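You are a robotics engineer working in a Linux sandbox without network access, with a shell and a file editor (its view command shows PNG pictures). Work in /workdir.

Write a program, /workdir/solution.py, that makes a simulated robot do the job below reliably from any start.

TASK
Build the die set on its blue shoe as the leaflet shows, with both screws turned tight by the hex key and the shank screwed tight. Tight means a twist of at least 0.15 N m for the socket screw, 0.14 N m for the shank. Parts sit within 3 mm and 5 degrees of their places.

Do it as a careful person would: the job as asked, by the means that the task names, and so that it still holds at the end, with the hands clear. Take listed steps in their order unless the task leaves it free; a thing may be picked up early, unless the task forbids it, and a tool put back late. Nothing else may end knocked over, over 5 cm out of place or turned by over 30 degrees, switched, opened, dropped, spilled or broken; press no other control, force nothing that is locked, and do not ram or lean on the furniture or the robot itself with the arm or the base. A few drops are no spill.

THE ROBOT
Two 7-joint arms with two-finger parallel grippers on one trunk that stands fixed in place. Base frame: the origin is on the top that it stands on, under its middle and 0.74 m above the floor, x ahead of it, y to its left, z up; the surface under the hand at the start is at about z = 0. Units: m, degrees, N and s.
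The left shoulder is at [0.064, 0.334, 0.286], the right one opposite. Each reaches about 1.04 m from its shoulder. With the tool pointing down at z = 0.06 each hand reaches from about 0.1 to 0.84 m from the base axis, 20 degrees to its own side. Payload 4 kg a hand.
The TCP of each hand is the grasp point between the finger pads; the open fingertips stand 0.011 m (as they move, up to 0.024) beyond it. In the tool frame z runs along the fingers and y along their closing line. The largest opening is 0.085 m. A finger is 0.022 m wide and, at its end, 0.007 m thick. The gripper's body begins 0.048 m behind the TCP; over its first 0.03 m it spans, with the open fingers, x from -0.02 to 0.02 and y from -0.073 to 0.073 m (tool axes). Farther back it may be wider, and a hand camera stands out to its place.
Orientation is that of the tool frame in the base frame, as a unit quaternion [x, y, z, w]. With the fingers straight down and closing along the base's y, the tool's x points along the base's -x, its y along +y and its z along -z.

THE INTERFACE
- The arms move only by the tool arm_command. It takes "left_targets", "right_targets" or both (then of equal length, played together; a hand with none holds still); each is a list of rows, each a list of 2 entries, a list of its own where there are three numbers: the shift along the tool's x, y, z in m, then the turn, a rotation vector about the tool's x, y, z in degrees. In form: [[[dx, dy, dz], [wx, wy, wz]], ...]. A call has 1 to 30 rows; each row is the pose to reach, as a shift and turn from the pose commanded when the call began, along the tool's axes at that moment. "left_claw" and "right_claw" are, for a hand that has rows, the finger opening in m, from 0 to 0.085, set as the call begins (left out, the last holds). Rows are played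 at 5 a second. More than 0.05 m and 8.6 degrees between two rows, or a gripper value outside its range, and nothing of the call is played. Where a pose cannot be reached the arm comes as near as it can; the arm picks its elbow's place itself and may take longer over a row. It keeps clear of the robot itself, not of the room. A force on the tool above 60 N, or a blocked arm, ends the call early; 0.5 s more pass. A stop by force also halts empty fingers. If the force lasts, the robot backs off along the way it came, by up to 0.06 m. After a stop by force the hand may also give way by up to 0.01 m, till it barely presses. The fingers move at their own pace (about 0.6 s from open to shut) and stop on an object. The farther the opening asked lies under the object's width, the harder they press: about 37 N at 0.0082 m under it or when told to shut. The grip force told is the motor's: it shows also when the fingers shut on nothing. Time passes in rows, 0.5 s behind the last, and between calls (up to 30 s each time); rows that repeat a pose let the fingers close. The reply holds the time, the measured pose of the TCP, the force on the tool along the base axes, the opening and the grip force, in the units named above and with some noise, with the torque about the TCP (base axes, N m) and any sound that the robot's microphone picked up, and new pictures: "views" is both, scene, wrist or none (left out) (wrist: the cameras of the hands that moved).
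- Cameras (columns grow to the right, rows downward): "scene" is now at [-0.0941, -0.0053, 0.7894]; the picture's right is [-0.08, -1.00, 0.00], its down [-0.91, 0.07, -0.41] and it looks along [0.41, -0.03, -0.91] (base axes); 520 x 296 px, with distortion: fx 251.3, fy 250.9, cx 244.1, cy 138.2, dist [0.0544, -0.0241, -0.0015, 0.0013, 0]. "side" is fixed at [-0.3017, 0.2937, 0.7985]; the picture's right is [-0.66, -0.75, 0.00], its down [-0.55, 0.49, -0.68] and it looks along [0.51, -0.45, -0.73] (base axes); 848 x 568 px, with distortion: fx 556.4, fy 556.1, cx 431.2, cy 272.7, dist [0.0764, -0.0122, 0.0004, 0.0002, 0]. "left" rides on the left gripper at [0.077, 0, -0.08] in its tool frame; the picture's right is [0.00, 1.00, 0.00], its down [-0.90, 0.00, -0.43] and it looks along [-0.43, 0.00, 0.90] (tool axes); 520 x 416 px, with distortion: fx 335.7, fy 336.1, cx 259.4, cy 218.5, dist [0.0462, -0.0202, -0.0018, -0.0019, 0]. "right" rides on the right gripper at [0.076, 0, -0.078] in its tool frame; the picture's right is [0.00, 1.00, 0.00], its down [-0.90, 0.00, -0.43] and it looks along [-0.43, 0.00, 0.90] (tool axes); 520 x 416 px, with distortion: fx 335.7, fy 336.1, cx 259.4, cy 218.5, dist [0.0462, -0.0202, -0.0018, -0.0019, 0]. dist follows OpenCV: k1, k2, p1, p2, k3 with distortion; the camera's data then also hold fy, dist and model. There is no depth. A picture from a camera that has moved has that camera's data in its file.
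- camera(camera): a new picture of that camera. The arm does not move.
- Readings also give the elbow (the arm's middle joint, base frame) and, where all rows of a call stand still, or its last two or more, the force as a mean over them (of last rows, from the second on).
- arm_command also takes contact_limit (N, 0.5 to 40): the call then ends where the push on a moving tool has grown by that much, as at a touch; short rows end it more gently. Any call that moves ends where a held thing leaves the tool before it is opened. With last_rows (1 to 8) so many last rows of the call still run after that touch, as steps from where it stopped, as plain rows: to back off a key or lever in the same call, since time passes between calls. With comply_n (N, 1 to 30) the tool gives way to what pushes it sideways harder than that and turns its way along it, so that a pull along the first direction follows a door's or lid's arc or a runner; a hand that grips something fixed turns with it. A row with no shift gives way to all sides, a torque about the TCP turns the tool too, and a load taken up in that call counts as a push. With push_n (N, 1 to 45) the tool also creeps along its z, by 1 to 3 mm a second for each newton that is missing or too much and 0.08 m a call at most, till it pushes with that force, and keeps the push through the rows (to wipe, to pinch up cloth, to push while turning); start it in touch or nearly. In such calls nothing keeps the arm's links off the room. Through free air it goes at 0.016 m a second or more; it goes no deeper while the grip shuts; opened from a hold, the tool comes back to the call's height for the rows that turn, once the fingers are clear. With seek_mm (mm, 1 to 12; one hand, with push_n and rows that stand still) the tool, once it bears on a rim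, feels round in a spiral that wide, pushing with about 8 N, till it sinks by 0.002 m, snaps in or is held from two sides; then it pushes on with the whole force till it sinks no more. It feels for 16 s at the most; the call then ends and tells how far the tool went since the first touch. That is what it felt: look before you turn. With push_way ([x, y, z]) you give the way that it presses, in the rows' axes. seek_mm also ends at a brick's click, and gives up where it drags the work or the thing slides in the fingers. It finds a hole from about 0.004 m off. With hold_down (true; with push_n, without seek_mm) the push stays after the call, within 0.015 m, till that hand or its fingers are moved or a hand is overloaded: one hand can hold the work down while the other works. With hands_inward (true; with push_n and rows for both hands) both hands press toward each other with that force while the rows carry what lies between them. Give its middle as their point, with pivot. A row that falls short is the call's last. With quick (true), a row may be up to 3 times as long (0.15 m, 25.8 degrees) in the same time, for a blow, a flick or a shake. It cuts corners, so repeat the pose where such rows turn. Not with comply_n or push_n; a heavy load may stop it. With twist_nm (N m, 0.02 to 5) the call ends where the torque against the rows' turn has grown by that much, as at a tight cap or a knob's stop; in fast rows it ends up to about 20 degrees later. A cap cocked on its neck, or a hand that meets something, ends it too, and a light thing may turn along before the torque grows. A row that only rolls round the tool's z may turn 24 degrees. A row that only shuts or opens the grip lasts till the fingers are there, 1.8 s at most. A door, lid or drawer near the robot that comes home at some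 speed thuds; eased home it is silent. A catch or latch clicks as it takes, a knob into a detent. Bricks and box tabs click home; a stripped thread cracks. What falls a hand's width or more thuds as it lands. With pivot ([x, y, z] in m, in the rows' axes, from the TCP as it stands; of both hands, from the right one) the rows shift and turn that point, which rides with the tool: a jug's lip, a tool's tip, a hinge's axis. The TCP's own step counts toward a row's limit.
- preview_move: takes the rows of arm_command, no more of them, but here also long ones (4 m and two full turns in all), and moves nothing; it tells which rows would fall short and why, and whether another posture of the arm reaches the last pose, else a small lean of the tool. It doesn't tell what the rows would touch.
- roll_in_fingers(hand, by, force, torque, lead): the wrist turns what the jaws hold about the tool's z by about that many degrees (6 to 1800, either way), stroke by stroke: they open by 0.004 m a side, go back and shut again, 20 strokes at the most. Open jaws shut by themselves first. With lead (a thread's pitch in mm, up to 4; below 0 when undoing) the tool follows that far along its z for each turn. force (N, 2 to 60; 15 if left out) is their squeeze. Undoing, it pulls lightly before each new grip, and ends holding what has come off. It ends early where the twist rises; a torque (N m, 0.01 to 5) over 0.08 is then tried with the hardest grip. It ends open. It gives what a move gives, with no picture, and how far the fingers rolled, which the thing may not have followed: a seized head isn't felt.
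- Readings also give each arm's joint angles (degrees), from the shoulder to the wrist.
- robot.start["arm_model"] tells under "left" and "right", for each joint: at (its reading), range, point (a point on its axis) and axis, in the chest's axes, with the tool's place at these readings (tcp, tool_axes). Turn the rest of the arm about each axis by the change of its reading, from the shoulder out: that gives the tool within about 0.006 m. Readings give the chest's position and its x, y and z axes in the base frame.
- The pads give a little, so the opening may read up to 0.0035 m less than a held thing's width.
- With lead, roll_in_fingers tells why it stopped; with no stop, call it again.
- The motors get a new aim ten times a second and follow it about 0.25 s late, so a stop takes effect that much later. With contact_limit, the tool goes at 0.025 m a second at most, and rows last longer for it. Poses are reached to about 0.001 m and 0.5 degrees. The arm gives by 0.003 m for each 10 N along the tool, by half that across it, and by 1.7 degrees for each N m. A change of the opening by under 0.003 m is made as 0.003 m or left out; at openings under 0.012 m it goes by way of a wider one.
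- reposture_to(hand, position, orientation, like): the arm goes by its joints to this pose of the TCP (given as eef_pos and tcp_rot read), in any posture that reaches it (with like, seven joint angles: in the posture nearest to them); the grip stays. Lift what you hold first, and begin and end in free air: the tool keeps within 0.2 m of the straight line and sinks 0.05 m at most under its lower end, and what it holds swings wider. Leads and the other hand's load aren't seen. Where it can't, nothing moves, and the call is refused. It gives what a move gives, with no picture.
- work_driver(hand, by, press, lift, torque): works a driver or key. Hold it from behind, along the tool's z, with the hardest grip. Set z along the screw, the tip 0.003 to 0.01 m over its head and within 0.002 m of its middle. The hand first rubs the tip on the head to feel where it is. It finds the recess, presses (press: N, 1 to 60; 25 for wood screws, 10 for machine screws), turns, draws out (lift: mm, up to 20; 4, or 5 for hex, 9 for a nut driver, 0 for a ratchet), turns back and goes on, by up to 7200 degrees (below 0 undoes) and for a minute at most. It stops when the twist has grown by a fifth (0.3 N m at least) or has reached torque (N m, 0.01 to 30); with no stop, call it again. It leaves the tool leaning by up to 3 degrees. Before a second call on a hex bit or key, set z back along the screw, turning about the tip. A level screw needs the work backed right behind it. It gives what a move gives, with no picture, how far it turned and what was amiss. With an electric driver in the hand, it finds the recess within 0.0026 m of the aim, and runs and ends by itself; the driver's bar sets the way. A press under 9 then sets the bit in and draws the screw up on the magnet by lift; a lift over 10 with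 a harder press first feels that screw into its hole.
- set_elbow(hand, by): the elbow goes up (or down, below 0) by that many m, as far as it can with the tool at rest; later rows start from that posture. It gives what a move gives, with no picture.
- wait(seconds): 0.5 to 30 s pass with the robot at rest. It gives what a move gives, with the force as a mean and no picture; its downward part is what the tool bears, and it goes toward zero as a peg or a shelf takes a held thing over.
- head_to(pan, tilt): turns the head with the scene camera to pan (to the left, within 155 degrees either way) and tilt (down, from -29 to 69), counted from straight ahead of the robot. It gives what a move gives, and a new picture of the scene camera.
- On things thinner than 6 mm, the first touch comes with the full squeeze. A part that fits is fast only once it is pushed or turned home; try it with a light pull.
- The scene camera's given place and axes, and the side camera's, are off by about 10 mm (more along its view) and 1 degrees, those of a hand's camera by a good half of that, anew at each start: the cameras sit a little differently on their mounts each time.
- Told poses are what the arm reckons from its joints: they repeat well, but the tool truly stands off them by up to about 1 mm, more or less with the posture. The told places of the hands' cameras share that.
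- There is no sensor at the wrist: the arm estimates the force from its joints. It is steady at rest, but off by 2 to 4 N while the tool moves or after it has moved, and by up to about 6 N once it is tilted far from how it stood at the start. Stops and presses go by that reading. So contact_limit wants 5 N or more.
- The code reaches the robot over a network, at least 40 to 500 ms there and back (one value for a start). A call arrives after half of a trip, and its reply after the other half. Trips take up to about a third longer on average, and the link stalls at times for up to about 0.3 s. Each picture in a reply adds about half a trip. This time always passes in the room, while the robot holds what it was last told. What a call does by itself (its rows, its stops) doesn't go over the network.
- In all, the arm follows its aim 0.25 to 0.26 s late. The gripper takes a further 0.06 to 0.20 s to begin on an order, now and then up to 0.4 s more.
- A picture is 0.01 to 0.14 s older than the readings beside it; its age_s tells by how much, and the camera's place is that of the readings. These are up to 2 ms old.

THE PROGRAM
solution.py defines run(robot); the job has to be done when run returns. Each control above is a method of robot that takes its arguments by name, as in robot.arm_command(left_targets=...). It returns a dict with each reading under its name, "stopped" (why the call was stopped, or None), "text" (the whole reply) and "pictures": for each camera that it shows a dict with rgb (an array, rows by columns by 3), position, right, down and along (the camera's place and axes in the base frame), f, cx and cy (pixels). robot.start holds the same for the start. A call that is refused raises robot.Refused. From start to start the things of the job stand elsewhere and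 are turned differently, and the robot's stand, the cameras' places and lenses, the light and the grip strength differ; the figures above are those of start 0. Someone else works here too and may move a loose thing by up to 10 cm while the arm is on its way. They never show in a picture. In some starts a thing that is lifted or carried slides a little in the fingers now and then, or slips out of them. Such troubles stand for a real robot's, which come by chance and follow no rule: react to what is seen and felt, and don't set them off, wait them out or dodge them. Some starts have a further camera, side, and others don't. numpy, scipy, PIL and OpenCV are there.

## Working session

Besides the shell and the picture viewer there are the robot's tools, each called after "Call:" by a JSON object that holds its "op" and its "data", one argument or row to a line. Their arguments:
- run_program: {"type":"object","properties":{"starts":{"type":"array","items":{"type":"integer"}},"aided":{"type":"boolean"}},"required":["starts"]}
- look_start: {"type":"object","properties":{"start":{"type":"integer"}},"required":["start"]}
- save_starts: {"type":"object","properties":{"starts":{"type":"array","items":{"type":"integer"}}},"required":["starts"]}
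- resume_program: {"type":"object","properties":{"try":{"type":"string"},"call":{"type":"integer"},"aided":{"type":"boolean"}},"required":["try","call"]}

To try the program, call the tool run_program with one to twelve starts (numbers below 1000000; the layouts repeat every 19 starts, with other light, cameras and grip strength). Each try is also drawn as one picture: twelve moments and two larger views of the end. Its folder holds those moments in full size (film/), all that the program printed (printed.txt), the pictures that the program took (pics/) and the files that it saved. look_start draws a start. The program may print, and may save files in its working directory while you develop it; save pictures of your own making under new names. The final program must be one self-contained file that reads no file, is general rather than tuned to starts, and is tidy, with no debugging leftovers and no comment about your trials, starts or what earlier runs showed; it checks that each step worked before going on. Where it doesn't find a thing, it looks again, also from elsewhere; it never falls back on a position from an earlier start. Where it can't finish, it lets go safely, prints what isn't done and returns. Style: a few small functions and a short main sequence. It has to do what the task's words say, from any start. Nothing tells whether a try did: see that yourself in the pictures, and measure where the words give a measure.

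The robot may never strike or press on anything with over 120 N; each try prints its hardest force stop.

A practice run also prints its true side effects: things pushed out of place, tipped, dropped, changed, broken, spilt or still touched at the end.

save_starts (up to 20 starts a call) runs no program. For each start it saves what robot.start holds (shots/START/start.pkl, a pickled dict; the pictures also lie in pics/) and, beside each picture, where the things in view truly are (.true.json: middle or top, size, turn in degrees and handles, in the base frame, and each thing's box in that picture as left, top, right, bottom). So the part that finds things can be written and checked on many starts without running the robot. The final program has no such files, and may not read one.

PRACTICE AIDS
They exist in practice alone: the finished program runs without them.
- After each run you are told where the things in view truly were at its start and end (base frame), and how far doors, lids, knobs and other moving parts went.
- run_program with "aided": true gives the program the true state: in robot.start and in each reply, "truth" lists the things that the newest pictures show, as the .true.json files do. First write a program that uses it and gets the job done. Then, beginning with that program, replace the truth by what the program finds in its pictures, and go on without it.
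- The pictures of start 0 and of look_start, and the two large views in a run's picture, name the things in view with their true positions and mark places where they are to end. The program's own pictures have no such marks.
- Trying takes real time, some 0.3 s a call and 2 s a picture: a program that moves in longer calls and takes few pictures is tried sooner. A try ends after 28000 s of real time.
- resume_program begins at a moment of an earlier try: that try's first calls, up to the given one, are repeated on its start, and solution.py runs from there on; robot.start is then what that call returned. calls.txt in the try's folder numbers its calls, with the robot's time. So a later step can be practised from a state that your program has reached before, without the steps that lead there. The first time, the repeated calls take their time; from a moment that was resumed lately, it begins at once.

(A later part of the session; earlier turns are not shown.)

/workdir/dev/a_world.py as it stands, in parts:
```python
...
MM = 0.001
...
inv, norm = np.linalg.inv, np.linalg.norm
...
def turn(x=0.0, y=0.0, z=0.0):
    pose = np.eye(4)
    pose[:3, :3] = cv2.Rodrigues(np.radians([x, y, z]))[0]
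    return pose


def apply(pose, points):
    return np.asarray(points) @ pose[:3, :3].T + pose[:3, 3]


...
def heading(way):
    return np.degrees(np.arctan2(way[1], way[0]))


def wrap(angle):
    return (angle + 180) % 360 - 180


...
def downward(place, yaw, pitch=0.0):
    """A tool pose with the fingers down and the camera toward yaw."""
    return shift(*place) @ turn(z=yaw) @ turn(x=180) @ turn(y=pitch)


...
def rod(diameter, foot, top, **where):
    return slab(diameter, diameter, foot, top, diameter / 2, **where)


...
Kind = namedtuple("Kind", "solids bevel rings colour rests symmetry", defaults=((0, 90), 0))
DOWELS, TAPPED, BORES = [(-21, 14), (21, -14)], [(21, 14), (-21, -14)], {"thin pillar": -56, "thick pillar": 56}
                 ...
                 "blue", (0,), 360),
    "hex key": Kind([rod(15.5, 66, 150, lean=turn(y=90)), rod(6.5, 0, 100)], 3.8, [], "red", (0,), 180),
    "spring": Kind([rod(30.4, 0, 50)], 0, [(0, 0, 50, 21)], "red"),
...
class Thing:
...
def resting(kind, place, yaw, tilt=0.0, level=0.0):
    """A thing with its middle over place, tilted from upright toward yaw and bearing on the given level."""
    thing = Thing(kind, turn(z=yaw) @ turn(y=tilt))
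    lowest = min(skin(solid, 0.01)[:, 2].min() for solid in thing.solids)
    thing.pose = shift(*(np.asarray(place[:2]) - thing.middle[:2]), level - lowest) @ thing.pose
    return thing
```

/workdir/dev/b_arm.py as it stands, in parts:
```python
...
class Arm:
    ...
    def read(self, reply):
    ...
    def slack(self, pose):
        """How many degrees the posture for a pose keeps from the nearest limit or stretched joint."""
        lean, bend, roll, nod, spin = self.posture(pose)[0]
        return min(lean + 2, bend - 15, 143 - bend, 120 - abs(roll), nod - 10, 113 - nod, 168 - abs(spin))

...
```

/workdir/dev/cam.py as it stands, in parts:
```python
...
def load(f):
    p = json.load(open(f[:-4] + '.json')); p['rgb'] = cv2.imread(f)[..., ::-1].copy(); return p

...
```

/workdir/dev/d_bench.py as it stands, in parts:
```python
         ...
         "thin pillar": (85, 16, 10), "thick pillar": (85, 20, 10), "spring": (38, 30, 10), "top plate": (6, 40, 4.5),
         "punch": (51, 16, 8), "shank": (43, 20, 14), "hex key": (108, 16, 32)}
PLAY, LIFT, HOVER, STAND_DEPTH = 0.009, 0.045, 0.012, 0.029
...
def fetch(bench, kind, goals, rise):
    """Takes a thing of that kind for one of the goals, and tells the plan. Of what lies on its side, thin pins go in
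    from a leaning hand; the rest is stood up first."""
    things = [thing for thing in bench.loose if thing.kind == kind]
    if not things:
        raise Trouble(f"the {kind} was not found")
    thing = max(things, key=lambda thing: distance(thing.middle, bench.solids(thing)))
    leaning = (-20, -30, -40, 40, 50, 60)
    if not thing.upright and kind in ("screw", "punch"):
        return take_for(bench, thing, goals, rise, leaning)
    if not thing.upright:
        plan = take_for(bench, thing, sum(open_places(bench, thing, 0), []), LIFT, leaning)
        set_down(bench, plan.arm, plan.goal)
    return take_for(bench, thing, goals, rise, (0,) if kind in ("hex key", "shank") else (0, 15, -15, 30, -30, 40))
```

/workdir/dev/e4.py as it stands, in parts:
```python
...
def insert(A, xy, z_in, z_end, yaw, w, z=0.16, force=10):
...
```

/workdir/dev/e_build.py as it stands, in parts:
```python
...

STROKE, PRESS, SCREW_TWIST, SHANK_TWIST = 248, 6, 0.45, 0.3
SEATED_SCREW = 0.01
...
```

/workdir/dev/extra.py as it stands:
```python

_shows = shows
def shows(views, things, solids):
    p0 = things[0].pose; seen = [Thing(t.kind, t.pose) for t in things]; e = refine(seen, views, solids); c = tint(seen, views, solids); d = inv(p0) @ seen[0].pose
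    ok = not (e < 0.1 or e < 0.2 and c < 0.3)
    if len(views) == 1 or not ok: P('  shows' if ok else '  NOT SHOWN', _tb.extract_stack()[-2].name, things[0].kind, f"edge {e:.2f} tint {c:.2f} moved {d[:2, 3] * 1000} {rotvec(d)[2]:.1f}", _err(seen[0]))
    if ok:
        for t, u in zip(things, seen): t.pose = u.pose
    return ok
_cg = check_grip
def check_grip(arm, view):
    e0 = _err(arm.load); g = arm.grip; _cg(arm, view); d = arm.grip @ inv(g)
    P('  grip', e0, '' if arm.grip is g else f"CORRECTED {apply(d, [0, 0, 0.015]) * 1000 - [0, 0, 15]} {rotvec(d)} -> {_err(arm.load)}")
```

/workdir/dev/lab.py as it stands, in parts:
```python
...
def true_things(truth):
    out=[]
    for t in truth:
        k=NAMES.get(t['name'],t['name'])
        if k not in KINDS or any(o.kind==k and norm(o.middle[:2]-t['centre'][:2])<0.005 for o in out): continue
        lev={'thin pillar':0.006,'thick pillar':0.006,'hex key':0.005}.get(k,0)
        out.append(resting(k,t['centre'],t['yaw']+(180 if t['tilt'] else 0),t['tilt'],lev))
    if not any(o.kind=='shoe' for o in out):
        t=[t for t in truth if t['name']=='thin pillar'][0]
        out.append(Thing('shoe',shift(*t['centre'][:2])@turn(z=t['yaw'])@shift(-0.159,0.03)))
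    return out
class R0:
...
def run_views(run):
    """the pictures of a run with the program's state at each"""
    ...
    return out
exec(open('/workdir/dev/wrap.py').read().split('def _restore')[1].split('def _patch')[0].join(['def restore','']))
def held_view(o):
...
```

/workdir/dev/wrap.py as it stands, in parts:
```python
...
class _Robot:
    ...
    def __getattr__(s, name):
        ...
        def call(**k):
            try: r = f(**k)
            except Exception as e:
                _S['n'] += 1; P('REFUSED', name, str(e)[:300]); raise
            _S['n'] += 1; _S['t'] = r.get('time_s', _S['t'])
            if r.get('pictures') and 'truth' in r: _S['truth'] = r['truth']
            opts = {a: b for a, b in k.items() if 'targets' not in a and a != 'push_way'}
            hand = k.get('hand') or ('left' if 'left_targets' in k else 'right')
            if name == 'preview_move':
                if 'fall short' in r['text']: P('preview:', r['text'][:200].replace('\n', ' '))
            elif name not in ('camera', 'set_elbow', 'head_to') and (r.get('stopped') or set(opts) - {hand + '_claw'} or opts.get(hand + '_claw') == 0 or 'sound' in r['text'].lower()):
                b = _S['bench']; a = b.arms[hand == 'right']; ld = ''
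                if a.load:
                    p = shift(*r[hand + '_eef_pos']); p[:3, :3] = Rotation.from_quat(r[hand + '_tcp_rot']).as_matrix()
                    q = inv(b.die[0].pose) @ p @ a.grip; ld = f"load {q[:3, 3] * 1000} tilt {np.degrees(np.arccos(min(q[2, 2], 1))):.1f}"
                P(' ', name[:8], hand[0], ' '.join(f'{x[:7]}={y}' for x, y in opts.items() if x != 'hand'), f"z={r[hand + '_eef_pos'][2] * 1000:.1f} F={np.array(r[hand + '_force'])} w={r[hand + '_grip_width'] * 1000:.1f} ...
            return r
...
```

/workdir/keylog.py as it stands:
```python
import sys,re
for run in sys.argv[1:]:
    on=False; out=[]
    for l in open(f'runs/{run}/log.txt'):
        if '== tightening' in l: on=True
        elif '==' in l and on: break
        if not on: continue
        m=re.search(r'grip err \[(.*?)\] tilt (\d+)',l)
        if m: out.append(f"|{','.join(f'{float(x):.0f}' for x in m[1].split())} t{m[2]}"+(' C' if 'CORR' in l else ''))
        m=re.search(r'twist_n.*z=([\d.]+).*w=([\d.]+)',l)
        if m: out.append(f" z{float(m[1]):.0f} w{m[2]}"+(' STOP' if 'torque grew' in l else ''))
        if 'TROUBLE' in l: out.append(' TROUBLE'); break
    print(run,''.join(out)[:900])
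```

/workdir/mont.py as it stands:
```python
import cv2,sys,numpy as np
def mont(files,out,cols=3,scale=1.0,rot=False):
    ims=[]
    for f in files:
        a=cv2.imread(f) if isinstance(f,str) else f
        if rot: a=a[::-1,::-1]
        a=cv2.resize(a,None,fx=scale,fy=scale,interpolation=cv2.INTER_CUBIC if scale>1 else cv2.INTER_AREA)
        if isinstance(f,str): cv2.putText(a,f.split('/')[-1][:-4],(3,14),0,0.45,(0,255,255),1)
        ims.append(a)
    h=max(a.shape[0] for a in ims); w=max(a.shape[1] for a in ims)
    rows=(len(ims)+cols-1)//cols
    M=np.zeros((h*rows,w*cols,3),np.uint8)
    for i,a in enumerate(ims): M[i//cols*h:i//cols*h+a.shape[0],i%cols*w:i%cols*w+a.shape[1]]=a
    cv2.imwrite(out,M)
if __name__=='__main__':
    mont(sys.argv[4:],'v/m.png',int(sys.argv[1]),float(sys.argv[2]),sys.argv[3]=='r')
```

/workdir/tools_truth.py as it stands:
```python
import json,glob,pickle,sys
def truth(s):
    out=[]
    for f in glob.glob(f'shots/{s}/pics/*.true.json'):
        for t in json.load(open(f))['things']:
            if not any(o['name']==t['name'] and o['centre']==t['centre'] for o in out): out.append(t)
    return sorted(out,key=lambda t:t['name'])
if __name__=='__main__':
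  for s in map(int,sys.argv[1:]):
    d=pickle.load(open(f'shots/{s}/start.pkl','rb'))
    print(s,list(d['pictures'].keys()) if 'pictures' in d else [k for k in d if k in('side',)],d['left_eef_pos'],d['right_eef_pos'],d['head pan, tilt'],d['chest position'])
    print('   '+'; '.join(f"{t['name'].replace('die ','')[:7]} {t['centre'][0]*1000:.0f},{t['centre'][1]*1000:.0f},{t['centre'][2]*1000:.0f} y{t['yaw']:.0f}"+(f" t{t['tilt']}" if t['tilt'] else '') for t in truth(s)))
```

View /workdir/start0/pics/000_side.png

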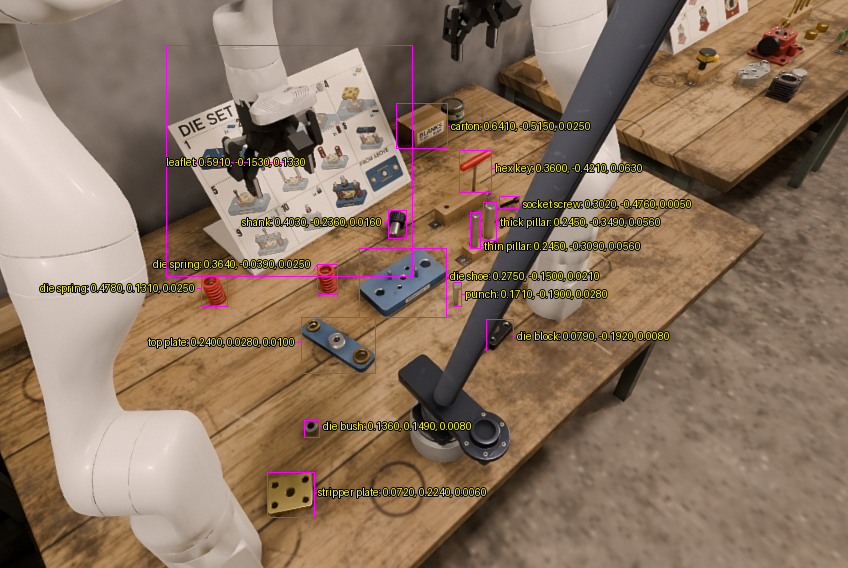

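```bash
cd /workdir && python3 keylog.py 017_start{32,33,35,36,37,39,40,42,43}; cat dev/fake.py; ls shots | tr '\n' ' '
```

```text
017_start32 |5,-3,-2 t6 z137 w18.8|3,6,-4 t8 z109 w16.0|-1,-9,-10 t11 C z148 w15.6|0,-3,4 t2 z147 w15.6|-1,-2,3 t2 z146 w15.2|-1,-2,2 t3 z149 w15.2|-1,-2,3 t3 z145 w15.2|-1,-3,3 t2 z144 w15.2|-0,-3,2 t2 z143 w15.2|-1,-2,3 t2 z142 w15.2|0,-2,2 t3 z141 w15.2|-1,-3,2 t3 z141 w15.2 STOP|-1,-2,2 t3 C z106 w14.8|2,-8,7 t10 z106 w14.8|2,-8,6 t10 C z107 w14.8|1,-7,8 t9 z106 w14.8|1,-8,6 t10 z106 w14.8|1,-8,7 t9 z106 w14.8|1,-8,6 t9 z106 w14.8|1,-9,8 t9 z106 w14.4|1,-8,6 t10 z106 w14.4|1,-8,6 t10 z106 w14.4|0,-8,7 t9 z106 w14.4|1,-8,6 t9 z106 w14.4|1,-8,6 t10 z105 w14.4|1,-9,6 t10 z105 w14.4 TROUBLE
017_start33 |1,5,-2 t5 z147 w16.3|1,5,-1 t6 z147 w16.3|0,4,-2 t6 z147 w16.3|0,5,-2 t6 z147 w16.3|0,5,-1 t6 z147 w16.3|1,6,-2 t6 z147 w16.3|1,6,-2 t6 z147 w16.3|0,5,-2 t6 z147 w16.3|1,5,-2 t7 z147 w16.3|0,2,-6 t2 C z158 w17.9|2,-0,5 t4 z158 w17.9|2,-0,5 t4 z159 w17.9|2,-0,5 t4 z158 w17.9|2,-0,5 t3 z158 w17.9|1,-0,2 t4 z155 w15.6|2,-0,2 t4 z155 w15.6|2,-1,2 t4 z155 w15.6|2,-0,1 t4 z155 w15.2|1,-0,2 t3 z155 w15.2|2,-0,2 t4 z155 w15.2|2,-0,2 t3 z155 w15.2|1,-1,2 t4 z155 w15.2|2,-0,1 t4 z155 w15.2|1,0,1 t4 z155 w15.2|2,-1,2 t4 z154 w15.2|1,0,1 t4 z155 w15.2 TROUBLE
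017_start35 |0,-0,0 t0 z159 w16.4|-0,0,-0 t0 z158 w16.4|0,-0,-0 t0 z157 w16.4|-0,-0,0 t0 z156 w16.4|4,-1,-1 t5 z148 w16.4|5,-2,-2 t6 z148 w16.4|5,-2,-1 t6 z148 w16.4|5,-2,-1 t6 z148 w16.4|3,-1,-5 t3 C z156 w17.9|2,-2,4 t3 z152 w15.6|1,-2,-0 t3 z152 w15.6|1,-2,-0 t3 C z152 w15.6|1,-2,5 t4 z152 w15.6|1,-2,6 t3 z152 w15.6|1,-2,6 t3 z152 w15.6|0,-2,5 t3 z152 w15.6|0,-2,6 t3 z152 w15.6|1,-2,5 t3 z151 w15.6|1,-2,6 t3 z151 w15.6|0,-2,5 t3 z151 w15.6|1,-1,5 t3 z152 w15.6|1,-1,5 t3 z151 w15.6|0,-2,5 t3 z151 w15.2|1,-1,4 t3 z151 w15.2|1,-1,5 t3 z151 w15.2|1,-1,5 t3 z150 w15.2 TROUBLE
017_start36 |0,-0,-0 t0 z162 w16.5|-0,-0,-1 t0 z157 w16.5|0,-0,-1 t0 z156 w16.5|-0,1,-0 t1 z155 w16.8|-0,1,-0 t1 z154 w16.8|-0,0,-1 t0 z154 w16.5|-0,1,-0 t0 z153 w16.5|-0,-0,-1 t0 z152 w17.5|0,2,-1 t3 z156 w19.1|-0,0,-2 t0 z150 w19.1|-0,0,-2 t0 z150 w19.1 STOP|-0,0,-2 t0 C z150 w18.2|1,0,-3 t3 C z146 w15.2|1,0,6 t3 z146 w15.2|1,-0,5 t3 z147 w15.2|1,0,6 t3 z146 w15.2|2,-0,5 t3 z146 w15.2|1,0,6 t3 z146 w15.2|1,0,5 t4 z146 w15.2|2,0,6 t4 z146 w15.2|1,0,5 t3 z146 w15.2|1,0,5 t3 z146 w15.2|2,-0,5 t3 z146 w15.2|2,0,6 t4 z146 w15.2|1,1,5 t3 z146 w15.2|1,1,5 t3 z146 w15.2 TROUBLE
017_start37 |-0,0,-0 t0 z158 w16.5|0,-1,-1 t0 z158 w16.5|-0,-0,-0 t0 z156 w16.5|0,-0,-1 t0 z156 w16.5|-0,-1,-0 t0 z158 w16.8|-0,-0,-0 t0 z154 w16.8|0,-0,-1 t0 z153 w16.8|0,-0,-1 t0 z153 w16.5|0,0,-0 t0 z152 w16.5|-0,-0,-1 t0 z152 w16.5 STOP|1,-0,-1 t0 z153 w16.5 STOP|0,0,-1 t0 z158 w16.5|-0,0,-1 t0 z157 w16.5|1,0,-0 t0 z156 w16.5|-0,0,-0 t0 z156 w16.5|-0,0,-0 t1 z154 w16.5|0,-0,-0 t1 z154 w16.5|0,-0,-1 t0 z153 w16.5|-0,-0,-1 t0 z152 w16.8|-0,0,-0 t0 z152 w16.5|0,0,-1 t0 z151 w16.5 STOP|-0,-0,-0 t0 z154 w16.5 STOP|0,1,-1 t0
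017_start39 |-0,-0,-1 t1 TROUBLE
017_start40 |0,-0,-0 t0 z161 w16.8|-0,-0,-0 t0 z157 w16.3|1,-0,-1 t1 z155 w19.1|2,-1,-1 t3 z155 w18.9|1,-0,-2 t1 C z159 w19.1|-1,-1,5 t3 z159 w19.1|1,0,4 t1 z157 w19.1|0,1,4 t0 z152 w18.9|0,0,4 t0 z151 w18.9|-0,2,3 t0 z150 w18.9|-0,1,3 t0 z153 w18.9|0,1,3 t0 z153 w18.4|0,1,3 t0 z152 w18.4|0,1,3 t0 z148 w18.4|0,1,2 t1 z146 w17.9|0,2,1 t1 z146 w17.9 STOP|0,1,1 t1 z145 w17.9 STOP|-0,1,-0 t1|-1,2,-0 t1 z141 w17.3|-2,2,-1 t4 C|-2,2,2 t3 z141 w16.8|-3,2,2 t3|-2,1,2 t3 z141 w16.8|-2,2,2 t3|-2,2,2 t3|-2,2,2 t3 TROUBLE
017_start42 |1,-0,-0 t1 z157 w19.3|-0,0,-2 t0 z156 w18.7|1,0,-2 t1 z154 w19.3|0,1,-2 t0 z153 w18.7|0,0,-2 t0 z152 w18.7|0,-0,-2 t0 z152 w18.7|0,-0,-2 t0 z151 w18.7|-0,-0,-3 t0 z150 w18.7|0,0,-3 t0 z153 w18.7|0,-0,-3 t0 z149 w18.7 STOP|0,-1,-3 t0 C z153 w18.4|-0,-2,3 t2 z153 w18.4|1,-1,3 t2 z148 w18.4 STOP|0,1,3 t0 z101 w18.4|0,1,2 t1 z101 w18.4|0,1,3 t0 z101 w18.4|-0,1,3 t1 z101 w18.4|0,1,2 t0 z101 w18.4|0,0,2 t1 z101 w18.4|0,1,2 t1 z100 w18.0|-0,0,1 t1 z100 w18.0|0,1,2 t1 z100 w18.0|-1,0,2 t0 z100 w18.0|0,1,1 t1 z100 w18.0|0,0,2 t1 z100 w18.0|-0,1,2 t1 z100 w18.0|0,1,1 t1 z100 w18.0|-0,0,2 t1 z100 w18.0|0,0,1 t1 z100 w18.0|-0,1,0 t1 z100 w18.0|-0,0,0 t1 z99 w18.0|-0,0,1 t1 z99 w17.6|0,0,1 t1 z99 w17.6|0,1,0 t1 z98 w16.4|-2,1,-1 t3 z97 w16.0|-0,1,-1 t2 C z97 w15.7|-0,-0,6 t2 z107 w15.7|-0,1,5 t2 z97 w15.7|0,1,6 t1 z97 w15.1 TROUBLE
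017_start43 |0,-0,-0 t0 z158 w16.3|-0,0,-1 t1 z157 w16.3|0,1,-0 t1 z156 w16.3|-0,0,-0 t1 z156 w16.3|0,0,-0 t1 z154 w16.8|-0,0,-1 t1 z154 w16.3|-0,0,-1 t1 z153 w16.8|0,0,0 t0 z156 w16.8|-0,-0,-0 t1 z155 w16.8|-0,-0,-1 t0 z151 w16.3 STOP|-0,0,-1 t1 z152 w16.3 STOP|0,-0,-1 t0 z158 w16.8|0,0,-1 t0 z157 w16.3|-1,0,-1 t1 z156 w16.3|0,-0,-2 t0 z155 w16.3|-0,-0,-0 t0 z154 w16.8|0,-1,-1 t0 z154 w16.3|0,0,-1 t0 z157 w16.3|0,-0,-1 t0 z157 w18.9|0,-2,-1 t2 z151 w19.1|0,2,-2 t3 C z157 w17.7|2,2,3 t3 z153 w18.4|1,2,3 t3 z150 w19.1|-1,1,2 t0 z149 w19.1|-1,-0,2 t0 z150 w19.1 STOP|-1,-0,2 t0 z149 w19.1 STOP|-0,1,2 t0|0,0,1 t1|0,1,1 t1
"""kinematic stand-in for the robot, to catch programming errors offline"""
import pickle, numpy as np, copy, sys
from scipy.spatial.transform import Rotation as Rot
sys.path.insert(0,'/workdir')
import tools_truth, os
class Fake:
    class Refused(Exception): pass
    def __init__(s, n):
        s.start=pickle.load(open(f'/workdir/shots/{n}/start.pkl','rb'))
        cwd=os.getcwd(); os.chdir('/workdir'); s.start['truth']=tools_truth.truth(n); os.chdir(cwd)
        s.r=copy.copy(s.start); s.r['stopped']=None; s.n=0; s.elbow=None
    def arm_command(s, **k):
        for h in ('left','right'):
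            if f'{h}_targets' in k:
                rows=np.array(k[f'{h}_targets']); s.n+=len(rows)
                p=np.vstack([np.zeros((1,3)),rows[:,0]]); R=Rot.from_rotvec(np.vstack([np.zeros((1,3)),rows[:,1]]),degrees=True)
                assert np.linalg.norm(np.diff(p,axis=0),axis=1).max()<=0.05, np.linalg.norm(np.diff(p,axis=0),axis=1)
                assert np.degrees((R[:-1].inv()*R[1:]).magnitude()).max()<=8.6
                R0=Rot.from_quat(s.r[f'{h}_tcp_rot'])
                s.r[f'{h}_eef_pos']=np.array(s.r[f'{h}_eef_pos'])+R0.apply(rows[-1,0]); s.r[f'{h}_tcp_rot']=(R0*R[-1]).as_quat()
                if f'{h}_claw' in k: s.r[f'{h}_grip_width']=k[f'{h}_claw']
                if s.elbow: s.r[f'{h}_elbow']=s.elbow(h,s.r)
        return dict(s.r)
    def set_elbow(s, **k): return dict(s.r)
    def preview_move(s, **k): return {'text':'ok'}
    def camera(s, camera): return {'pictures':s.start['pictures']}
0 1 10 100 101 102 103 104 105 106 107 108 109 11 110 111 112 113 114 115 116 117 118 119 12 13 14 15 16 17 18 2 3 4 5 6 7 8 9 
```

```bash
cd /workdir && awk '/== tightening/{f=1} f{print}' runs/017_start37/log.txt | head -40 | cut -c1-260
```

```text
[245 365s] == tightening the screws
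[246 365s]  choose hex key 0.2s left w 16 bother 0 pitch 0 spin -29 -> pitch 0 spin 2
[250 371s]   shows take hex key edge 0.38 tint 0.94 moved [-0.6 -0.2] 0.3 err [-0.2  0.8 -0.1] tilt 0 yaw 0.3
[252 374s]   arm_comm l contact=9 z=105.6 F=[ 1.4 -0.7  0.5] w=24.9  
[253 375s]   arm_comm l left_cl=0.0 z=105.6 F=[ 1.1 -0.6  0.7] w=16.5  
[259 386s]   grip err [-0.3  0.3 -0.1] tilt 0 yaw 0.2 
[259 386s]   shows line_up shoe edge 0.37 tint 0.64 moved [ 0.6 -0.6] 0.3 err [-0.2  0.1 -0. ] tilt 0 yaw 0.1
[261 390s]   arm_comm l push_n=6 z=159.5 F=[0.3 0.4 6.3] w=16.5 load [21.5 14.  58.9] tilt 0.1 
[262 397s]   arm_comm l push_n=6 twist_n=0.45 z=158.3 F=[ 2.  -0.5  5.6] w=16.5 load [20.6 14.8 57.7] tilt 0.2 
[268 407s]   grip err [ 0.3 -0.7 -0.7] tilt 0 yaw -0.3 
[268 407s]   shows line_up shoe edge 0.38 tint 0.64 moved [-0.2  0.2] -0.0 err [ 0.1  0.3 -0. ] tilt 0 yaw 0.1
[270 411s]   arm_comm l push_n=6 z=158.4 F=[ 0.  -1.   6.2] w=16.5 load [21.5 13.8 57.8] tilt 0.3 
[271 418s]   arm_comm l push_n=6 twist_n=0.45 z=157.5 F=[ 1.3 -0.8  5.2] w=16.5 load [21.  14.5 56.9] tilt 0.4 
[277 429s]   grip err [-0.2 -0.  -0.4] tilt 0 yaw 0.0 
[277 429s]   shows line_up shoe edge 0.37 tint 0.64 moved [-0. -0.] -0.0 err [ 0.1  0.3 -0. ] tilt 0 yaw 0.1
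[279 433s]   arm_comm l push_n=6 z=161.3 F=[ 1.1 -1.7  2.8] w=16.5 load [20.8 13.9 60.7] tilt 0.2 
[280 440s]   arm_comm l push_n=6 twist_n=0.45 z=156.5 F=[1.3 0.3 2.8] w=16.5 load [21.2 14.4 55.9] tilt 0.1 
[286 451s]   grip err [ 0.5 -0.1 -0.6] tilt 0 yaw -0.2 
[286 451s]   shows line_up shoe edge 0.37 tint 0.64 moved [-0.2  0.2] -0.0 err [ 0.3  0.5 -0. ] tilt 0 yaw 0.1
[288 455s]   arm_comm l push_n=6 z=156.7 F=[ 1.5 -0.2  2.5] w=16.5 load [21.7 13.7 56.1] tilt 0.3 
[289 462s]   arm_comm l push_n=6 twist_n=0.45 z=155.7 F=[ 0.2 -0.1  5.9] w=16.5 load [21.6 14.1 55.1] tilt 0.2 
[295 473s]   grip err [-0.2 -0.6 -0.3] tilt 0 yaw -0.4 
[295 473s]   shows line_up shoe edge 0.36 tint 0.64 moved [ 0.8 -0.2] -0.0 err [ 0.1 -0.3 -0. ] tilt 0 yaw 0.1
[297 477s]   arm_comm l push_n=6 z=160.4 F=[1.8 0.3 1.7] w=16.5 load [20.6 14.3 59.8] tilt 0.3 
[298 484s]   arm_comm l push_n=6 twist_n=0.45 z=158.5 F=[1.4 0.6 6.8] w=16.8 load [23.3 14.4 57.9] tilt 0.5 
[304 495s]   grip err [-0.2 -0.4 -0.1] tilt 0 yaw -0.4 
[304 495s]   shows line_up shoe edge 0.37 tint 0.63 moved [-0.5  0.3] 0.1 err [ 0.3  0.2 -0. ] tilt 0 yaw 0.2
[306 499s]   arm_comm l push_n=6 z=158.7 F=[1.2 0.6 4.9] w=16.8 load [21.4 15.4 58.1] tilt 0.3 
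[307 506s]   arm_comm l push_n=6 twist_n=0.45 z=154.0 F=[ 3.4 -0.3  7.1] w=16.8 load [22.5 13.7 53.4] tilt 0.5 
[313 517s]   grip err [ 0.1 -0.1 -0.8] tilt 0 yaw -0.2 
[313 517s]   shows line_up shoe edge 0.37 tint 0.64 moved [ 0.1 -0.3] -0.1 err [ 0.   0.1 -0. ] tilt 0 yaw 0.1
[315 521s]   arm_comm l push_n=6 z=157.7 F=[ 0.7 -0.6  0.8] w=16.5 load [20.7 14.  57.1] tilt 0.3 
[316 528s]   arm_comm l push_n=6 twist_n=0.45 z=153.2 F=[0.8 1.  6.7] w=16.8 load [23.5 14.2 52.6] tilt 0.5 
[322 539s]   grip err [ 0.3 -0.4 -1.1] tilt 0 yaw 0.4 
[322 539s]   shows line_up shoe edge 0.37 tint 0.63 moved [ 0.2 -0. ] -0.0 err [ 0.  -0.1 -0. ] tilt 0 yaw 0.1
[324 543s]   arm_comm l push_n=6 z=153.3 F=[ 0.5 -0.5  1.7] w=16.5 load [20.8 14.2 52.7] tilt 0.3 
[325 550s]   arm_comm l push_n=6 twist_n=0.45 z=152.6 F=[ 0.8 -0.8  5.2] w=16.5 load [21.  14.1 52. ] tilt 0.2 
[331 560s]   grip err [ 0.   0.3 -0.4] tilt 0 yaw -0.2 
[331 560s]   shows line_up shoe edge 0.36 tint 0.64 moved [-0.2  0.2] -0.0 err [ 0.2  0.1 -0. ] tilt 0 yaw 0.1
[333 565s]   arm_comm l push_n=6 z=152.4 F=[ 2.9 -0.3  3.6] w=16.5 load [20.9 14.  51.8] tilt 0.3 
```

```bash
cd /workdir && cat > t43.py <<'E'
exec(open('dev/lab.py').read())
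import tools_truth
for n in list(range(19)):
    start=pickle.load(open(f'shots/{n}/start.pkl','rb')); T=true_things(tools_truth.truth(n))
    arms=[Arm(R0(start),h) for h in('left','right')]
    shoe=[t for t in T if t.kind=='shoe'][0]; key=[t for t in T if t.kind=='hex key']
    s=f'{n} shoe {shoe.pose[:2,3]} key {key[0].pose[:2,3] if key else None}'
    for a in arms:
        s+=f' | {a.name[0]} r {norm((shoe.pose[:3,3]-a.shoulder)[:2]):.2f}'+(f'/{norm((key[0].pose[:3,3]-a.shoulder)[:2]):.2f}' if key else '')
        for L in (0,8,15):
            m=99
            for at in TAPPED:
                p=apply(shoe.pose,[at[0]*MM,at[1]*MM,0.165]); b=heading(p-a.shoulder)
                m=min(m,min(a.slack(downward(p,b+sp,-L)) for sp in range(-124,125,8)))
            s+=f' {m:.0f}'
    print(s)
print(arms[0].hand,arms[0].upper,arms[0].fore)
E
python3 t43.py
```

```text
0 shoe [ 0.275 -0.15 ] key [ 0.36  -0.421] | l r 0.53/0.81 35 33 24 | r r 0.28/0.31 10 8 8
1 shoe [0.23  0.053] key [ 0.098 -0.199] | l r 0.33/0.53 14 12 11 | r r 0.42/0.14 23 21 20
2 shoe [0.325 0.   ] key [ 0.41  -0.271] | l r 0.42/0.70 24 22 21 | r r 0.42/0.35 26 24 23
3 shoe [ 0.325 -0.05 ] key [ 0.41  -0.321] | l r 0.46/0.74 28 26 25 | r r 0.39/0.35 22 20 19
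4 shoe [0.325 0.   ] key [ 0.41  -0.271] | l r 0.42/0.70 24 22 21 | r r 0.42/0.35 26 24 23
5 shoe [0.325 0.   ] key [ 0.41  -0.271] | l r 0.42/0.70 24 22 21 | r r 0.42/0.35 26 24 23
6 shoe [0.325 0.   ] key [ 0.41  -0.271] | l r 0.42/0.70 24 22 21 | r r 0.42/0.35 26 24 23
7 shoe [ 0.325 -0.1  ] key [ 0.41  -0.371] | l r 0.51/0.78 33 31 27 | r r 0.35/0.35 18 16 15
8 shoe [0.325 0.1  ] key [ 0.41  -0.171] | l r 0.35/0.61 16 14 13 | r r 0.51/0.38 35 32 29
9 shoe [ 0.275 -0.05 ] key [ 0.36  -0.321] | l r 0.44/0.72 25 23 22 | r r 0.35/0.30 18 16 15
10 shoe [0.325 0.05 ] key [ 0.41  -0.221] | l r 0.39/0.65 20 18 17 | r r 0.46/0.37 30 28 27
11 shoe [0.325 0.1  ] key [ 0.41  -0.171] | l r 0.35/0.61 16 14 13 | r r 0.51/0.38 35 32 29
12 shoe [ 0.325 -0.1  ] key [ 0.41  -0.371] | l r 0.51/0.78 33 31 27 | r r 0.35/0.35 18 16 15
13 shoe [0.325 0.05 ] key [ 0.41  -0.221] | l r 0.39/0.65 20 18 17 | r r 0.46/0.37 30 28 27
14 shoe [ 0.275 -0.05 ] key [ 0.36  -0.321] | l r 0.44/0.72 25 23 22 | r r 0.35/0.30 18 16 15
15 shoe [ 0.325 -0.1  ] key [ 0.41  -0.371] | l r 0.51/0.78 33 31 27 | r r 0.35/0.35 18 16 15
16 shoe [0.325 0.   ] key [ 0.41  -0.271] | l r 0.42/0.70 24 22 21 | r r 0.42/0.35 26 24 23
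17 shoe [0.275 0.05 ] key [ 0.36  -0.221] | l r 0.35/0.63 16 14 13 | r r 0.44/0.32 27 25 24
18 shoe [0.275 0.05 ] key [ 0.36  -0.221] | l r 0.35/0.63 16 14 13 | r r 0.44/0.32 27 25 24
0.3095002584813137 0.4208527295860156 0.3144075857863483
```

```bash
cd /workdir && cat > t44.py <<'E'
import sys; sys.path.insert(0,'dev')
from lab import *
ims=[]
for run,ns in (('017_start37',(259,268)),('017_start33',None)):
    V=[v for v in run_views(run) if v.bench.working.load and v.bench.working.load.kind=='hex key']
    ims+=[V[0].rgb[...,::-1]]
cv2.imwrite('v/a.png',cv2.resize(np.hstack(ims),None,fx=1.5,fy=1.5,interpolation=cv2.INTER_CUBIC))
E
python3 t44.py
```

```text
(no output)
```

View /workdir/v/a.png

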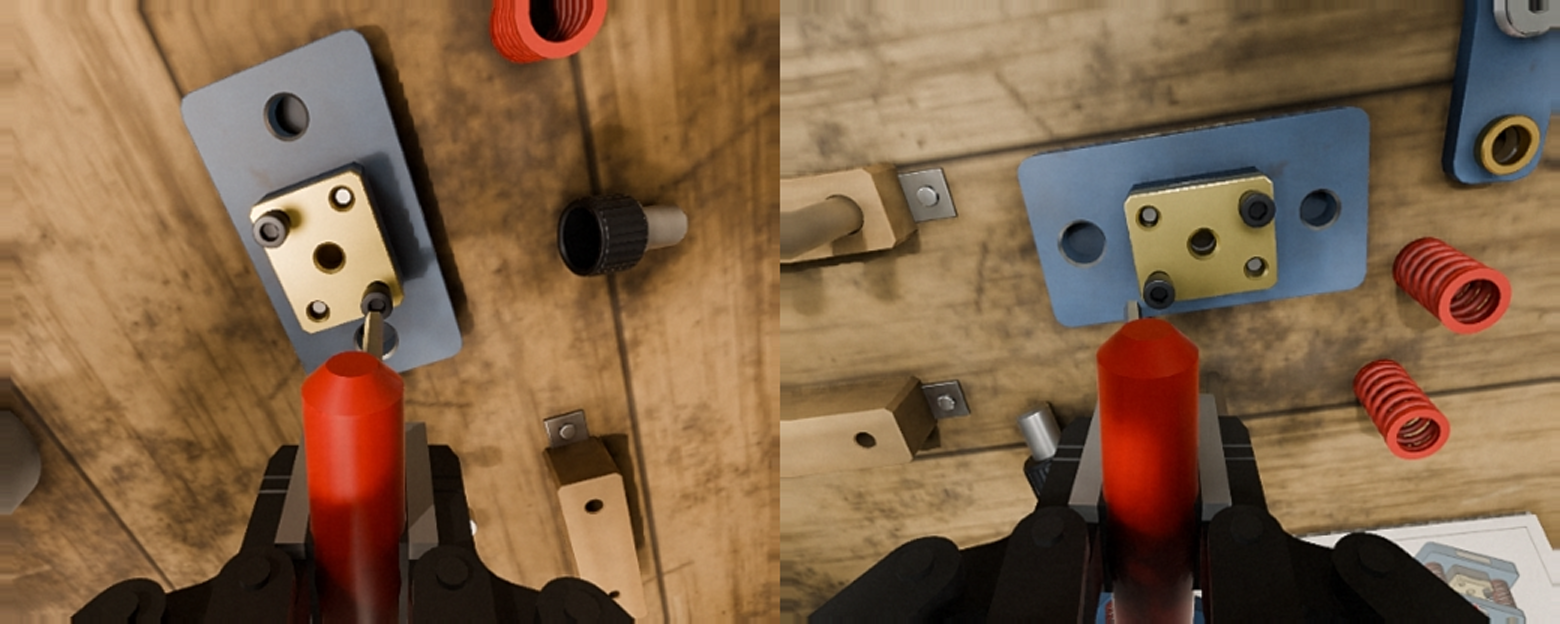

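```bash
cd /workdir && mkdir -p old17 && cp dev/[a-e]_*.py dev/extra.py dev/wrap.py old17/ && python3 - <<'E'
import re
def sub(f,a,b,n=1):
    s=open(f).read(); assert s.count(a)>=1,(f,a); open(f,'w').write(s.replace(a,b) if n==0 else s.replace(a,b,n))
sub('dev/a_world.py','''Kind([rod(15.5, 66, 150, lean=turn(y=90)), rod(6.5, 0, 100)], 3.8, [], "red", (0,), 180),''',
'''Kind([rod(16, 70, 146, lean=turn(y=90)), rod(8, 66, 150, lean=turn(y=90)), rod(6.7, 0, 100)], 0, [],
                    "red", (0, 87), 180),''')
sub('dev/a_world.py','''    """A thing with its middle over place, tilted from upright toward yaw and bearing on the given level."""
    thing = Thing(kind, turn(z=yaw) @ turn(y=tilt))''','''    """A thing with its middle over place, tilted from upright about its x axis and bearing on the given level."""
    thing = Thing(kind, turn(z=yaw) @ turn(x=tilt))''')
sub('dev/lab.py',"t['yaw']+(180 if t['tilt'] else 0)","t['yaw']+(270 if t['tilt'] else 0)")
sub('dev/d_bench.py','"hex key": (108, 16, 32)}','"hex key": (108, 16, 20)}')
sub('dev/d_bench.py','''(0,) if kind in ("hex key", "shank") else (0, 15, -15, 30, -30, 40))''','''{"hex key": (-18,), "shank": (0,)}.get(kind, (0, 15, -15, 30, -30, 40)))''')
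sub('dev/e_build.py','STROKE, PRESS, SCREW_TWIST, SHANK_TWIST = 248, 6, 0.45, 0.3','STROKE, PRESS, SCREW_TWIST, SHANK_TWIST = 248, 7, 0.3, 0.3')
sub('dev/wrap.py','''F={np.array(r[hand + '_force'])} w=''','''F={np.array(r[hand + '_force'])}{f" Tz={r[hand + '_torque'][2]:.2f}" if 'twist_nm' in k else ''} w=''')
E
python3 --version; python3 build.py dev "resume=017_start37:tightening the screws" "stop=thin pillar"; python3 plan_test.py 37 2>&1 | tail -1; python3 - <<'E'
import subprocess
print(subprocess.run('cd /workdir; python3 plan_test.py 18',shell=True,capture_output=True,text=True).stdout[-900:])
E
```

```text
Python 3.13.15
call 245
FileNotFoundError: [Errno 2] No such file or directory: '/workdir/shots/37/start.pkl'
18 19s 3889 rows 24 views, die blo r0>-0, bush l0>0, strippe r0>-0, screw l10>10, screw l-30>56, screw r0>0b5, screw l-30>56, hex key r-18>-18, TROUBLE a screw does not come tight @carry_out:175/tighten_screws:106/drive:96, 18 views, TROUBLE the hex key was not found @carry_out:175/tighten_screws:102/fetch:379, 18 views, TROUBLE the hex key was not found @carry_out:175/tighten_screws:102/fetch:379, 18 views, TROUBLE the hex key was not found @carry_out:175/tighten_screws:102/fetch:379, 18 views, TROUBLE the hex key was not found @carry_out:175/tighten_screws:102/fetch:379
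```

Call:
{"op": "resume_program", "data": {
  "try": "017_start37",
  "call": 245,
  "aided": true
}}

```text
start 37: the program ran to its end; ended at 1041 s after 338 calls; force stops 0; side effects: none; picture: runs/019_start37/film.png
truly, at the start (base frame, m): thin pillar middle [0.245, -0.109, 0.056], turned -90.0 degrees; thick pillar middle [0.245, -0.149, 0.056], turned -90.0 degrees; die block middle [0.384, -0.069, 0.008], turned 54.0 degrees; die bush middle [0.446, 0.249, 0.008], turned -116.0 degrees; stripper plate middle [0.318, 0.199, 0.006], turned -114.0 degrees; die spring middle [0.115, 0.187, 0.025], turned -35.0 degrees; die spring middle [0.383, 0.107, 0.025], turned 54.0 degrees; top plate middle [0.329, 0.407, 0.01], turned -100.0 degrees; punch middle [0.287, -0.109, 0.028], turned 132.0 degrees; socket screw middle [0.434, -0.227, 0.005], turned -17.0 degrees; socket screw middle [0.163, -0.225, 0.005], turned 94.0 degrees; shank middle [0.406, 0.008, 0.016], turned -15.0 degrees; hex key middle [0.36, -0.221, 0.063], turned -90.0 degrees; carton middle [0.641, -0.315, 0.025], turned -89.0 degrees; leaflet middle [0.604, 0.033, 0.133], turned -87.0 degrees; die shoe middle [0.275, 0.05, 0.021], turned -90.0 degrees
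truly, at the end (base frame, m): thin pillar middle [0.245, -0.109, 0.056], turned -90.0 degrees; thick pillar middle [0.245, -0.149, 0.056], turned -90.0 degrees; die block middle [0.275, 0.05, 0.028], turned 90.0 degrees; die bush middle [0.275, 0.05, 0.028], turned -174.0 degrees; stripper plate middle [0.275, 0.05, 0.042], turned -90.0 degrees; die spring middle [0.115, 0.187, 0.025], turned -35.0 degrees; die spring middle [0.383, 0.107, 0.025], turned 54.0 degrees; top plate middle [0.329, 0.407, 0.01], turned -100.0 degrees; punch middle [0.287, -0.109, 0.028], turned 132.0 degrees; socket screw middle [0.261, 0.071, 0.033], turned -11.0 degrees; socket screw middle [0.289, 0.029, 0.033], turned -135.0 degrees; shank middle [0.406, 0.008, 0.016], turned -15.0 degrees; hex key middle [0.36, -0.222, 0.063], turned -90.0 degrees; die shoe middle [0.275, 0.05, 0.021], turned -90.0 degrees; carton middle [0.641, -0.315, 0.025], turned -89.0 degrees; leaflet middle [0.604, 0.033, 0.133], turned -87.0 degrees
CRASH    ~~~~~~~~~^^^^^^^^^
  File "solution.py", line 1278, in g
    if before: before(*a, **k)
               ~~~~~~^^^^^^^^^
  File "solution.py", line 1295, in _before_step
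    if name == STOP_AT: raise Trouble('dev stop')
                        ^^^^^^^^^^^^^^^^^^^^^^^^^
<run_path>.Trouble: dev stop
```

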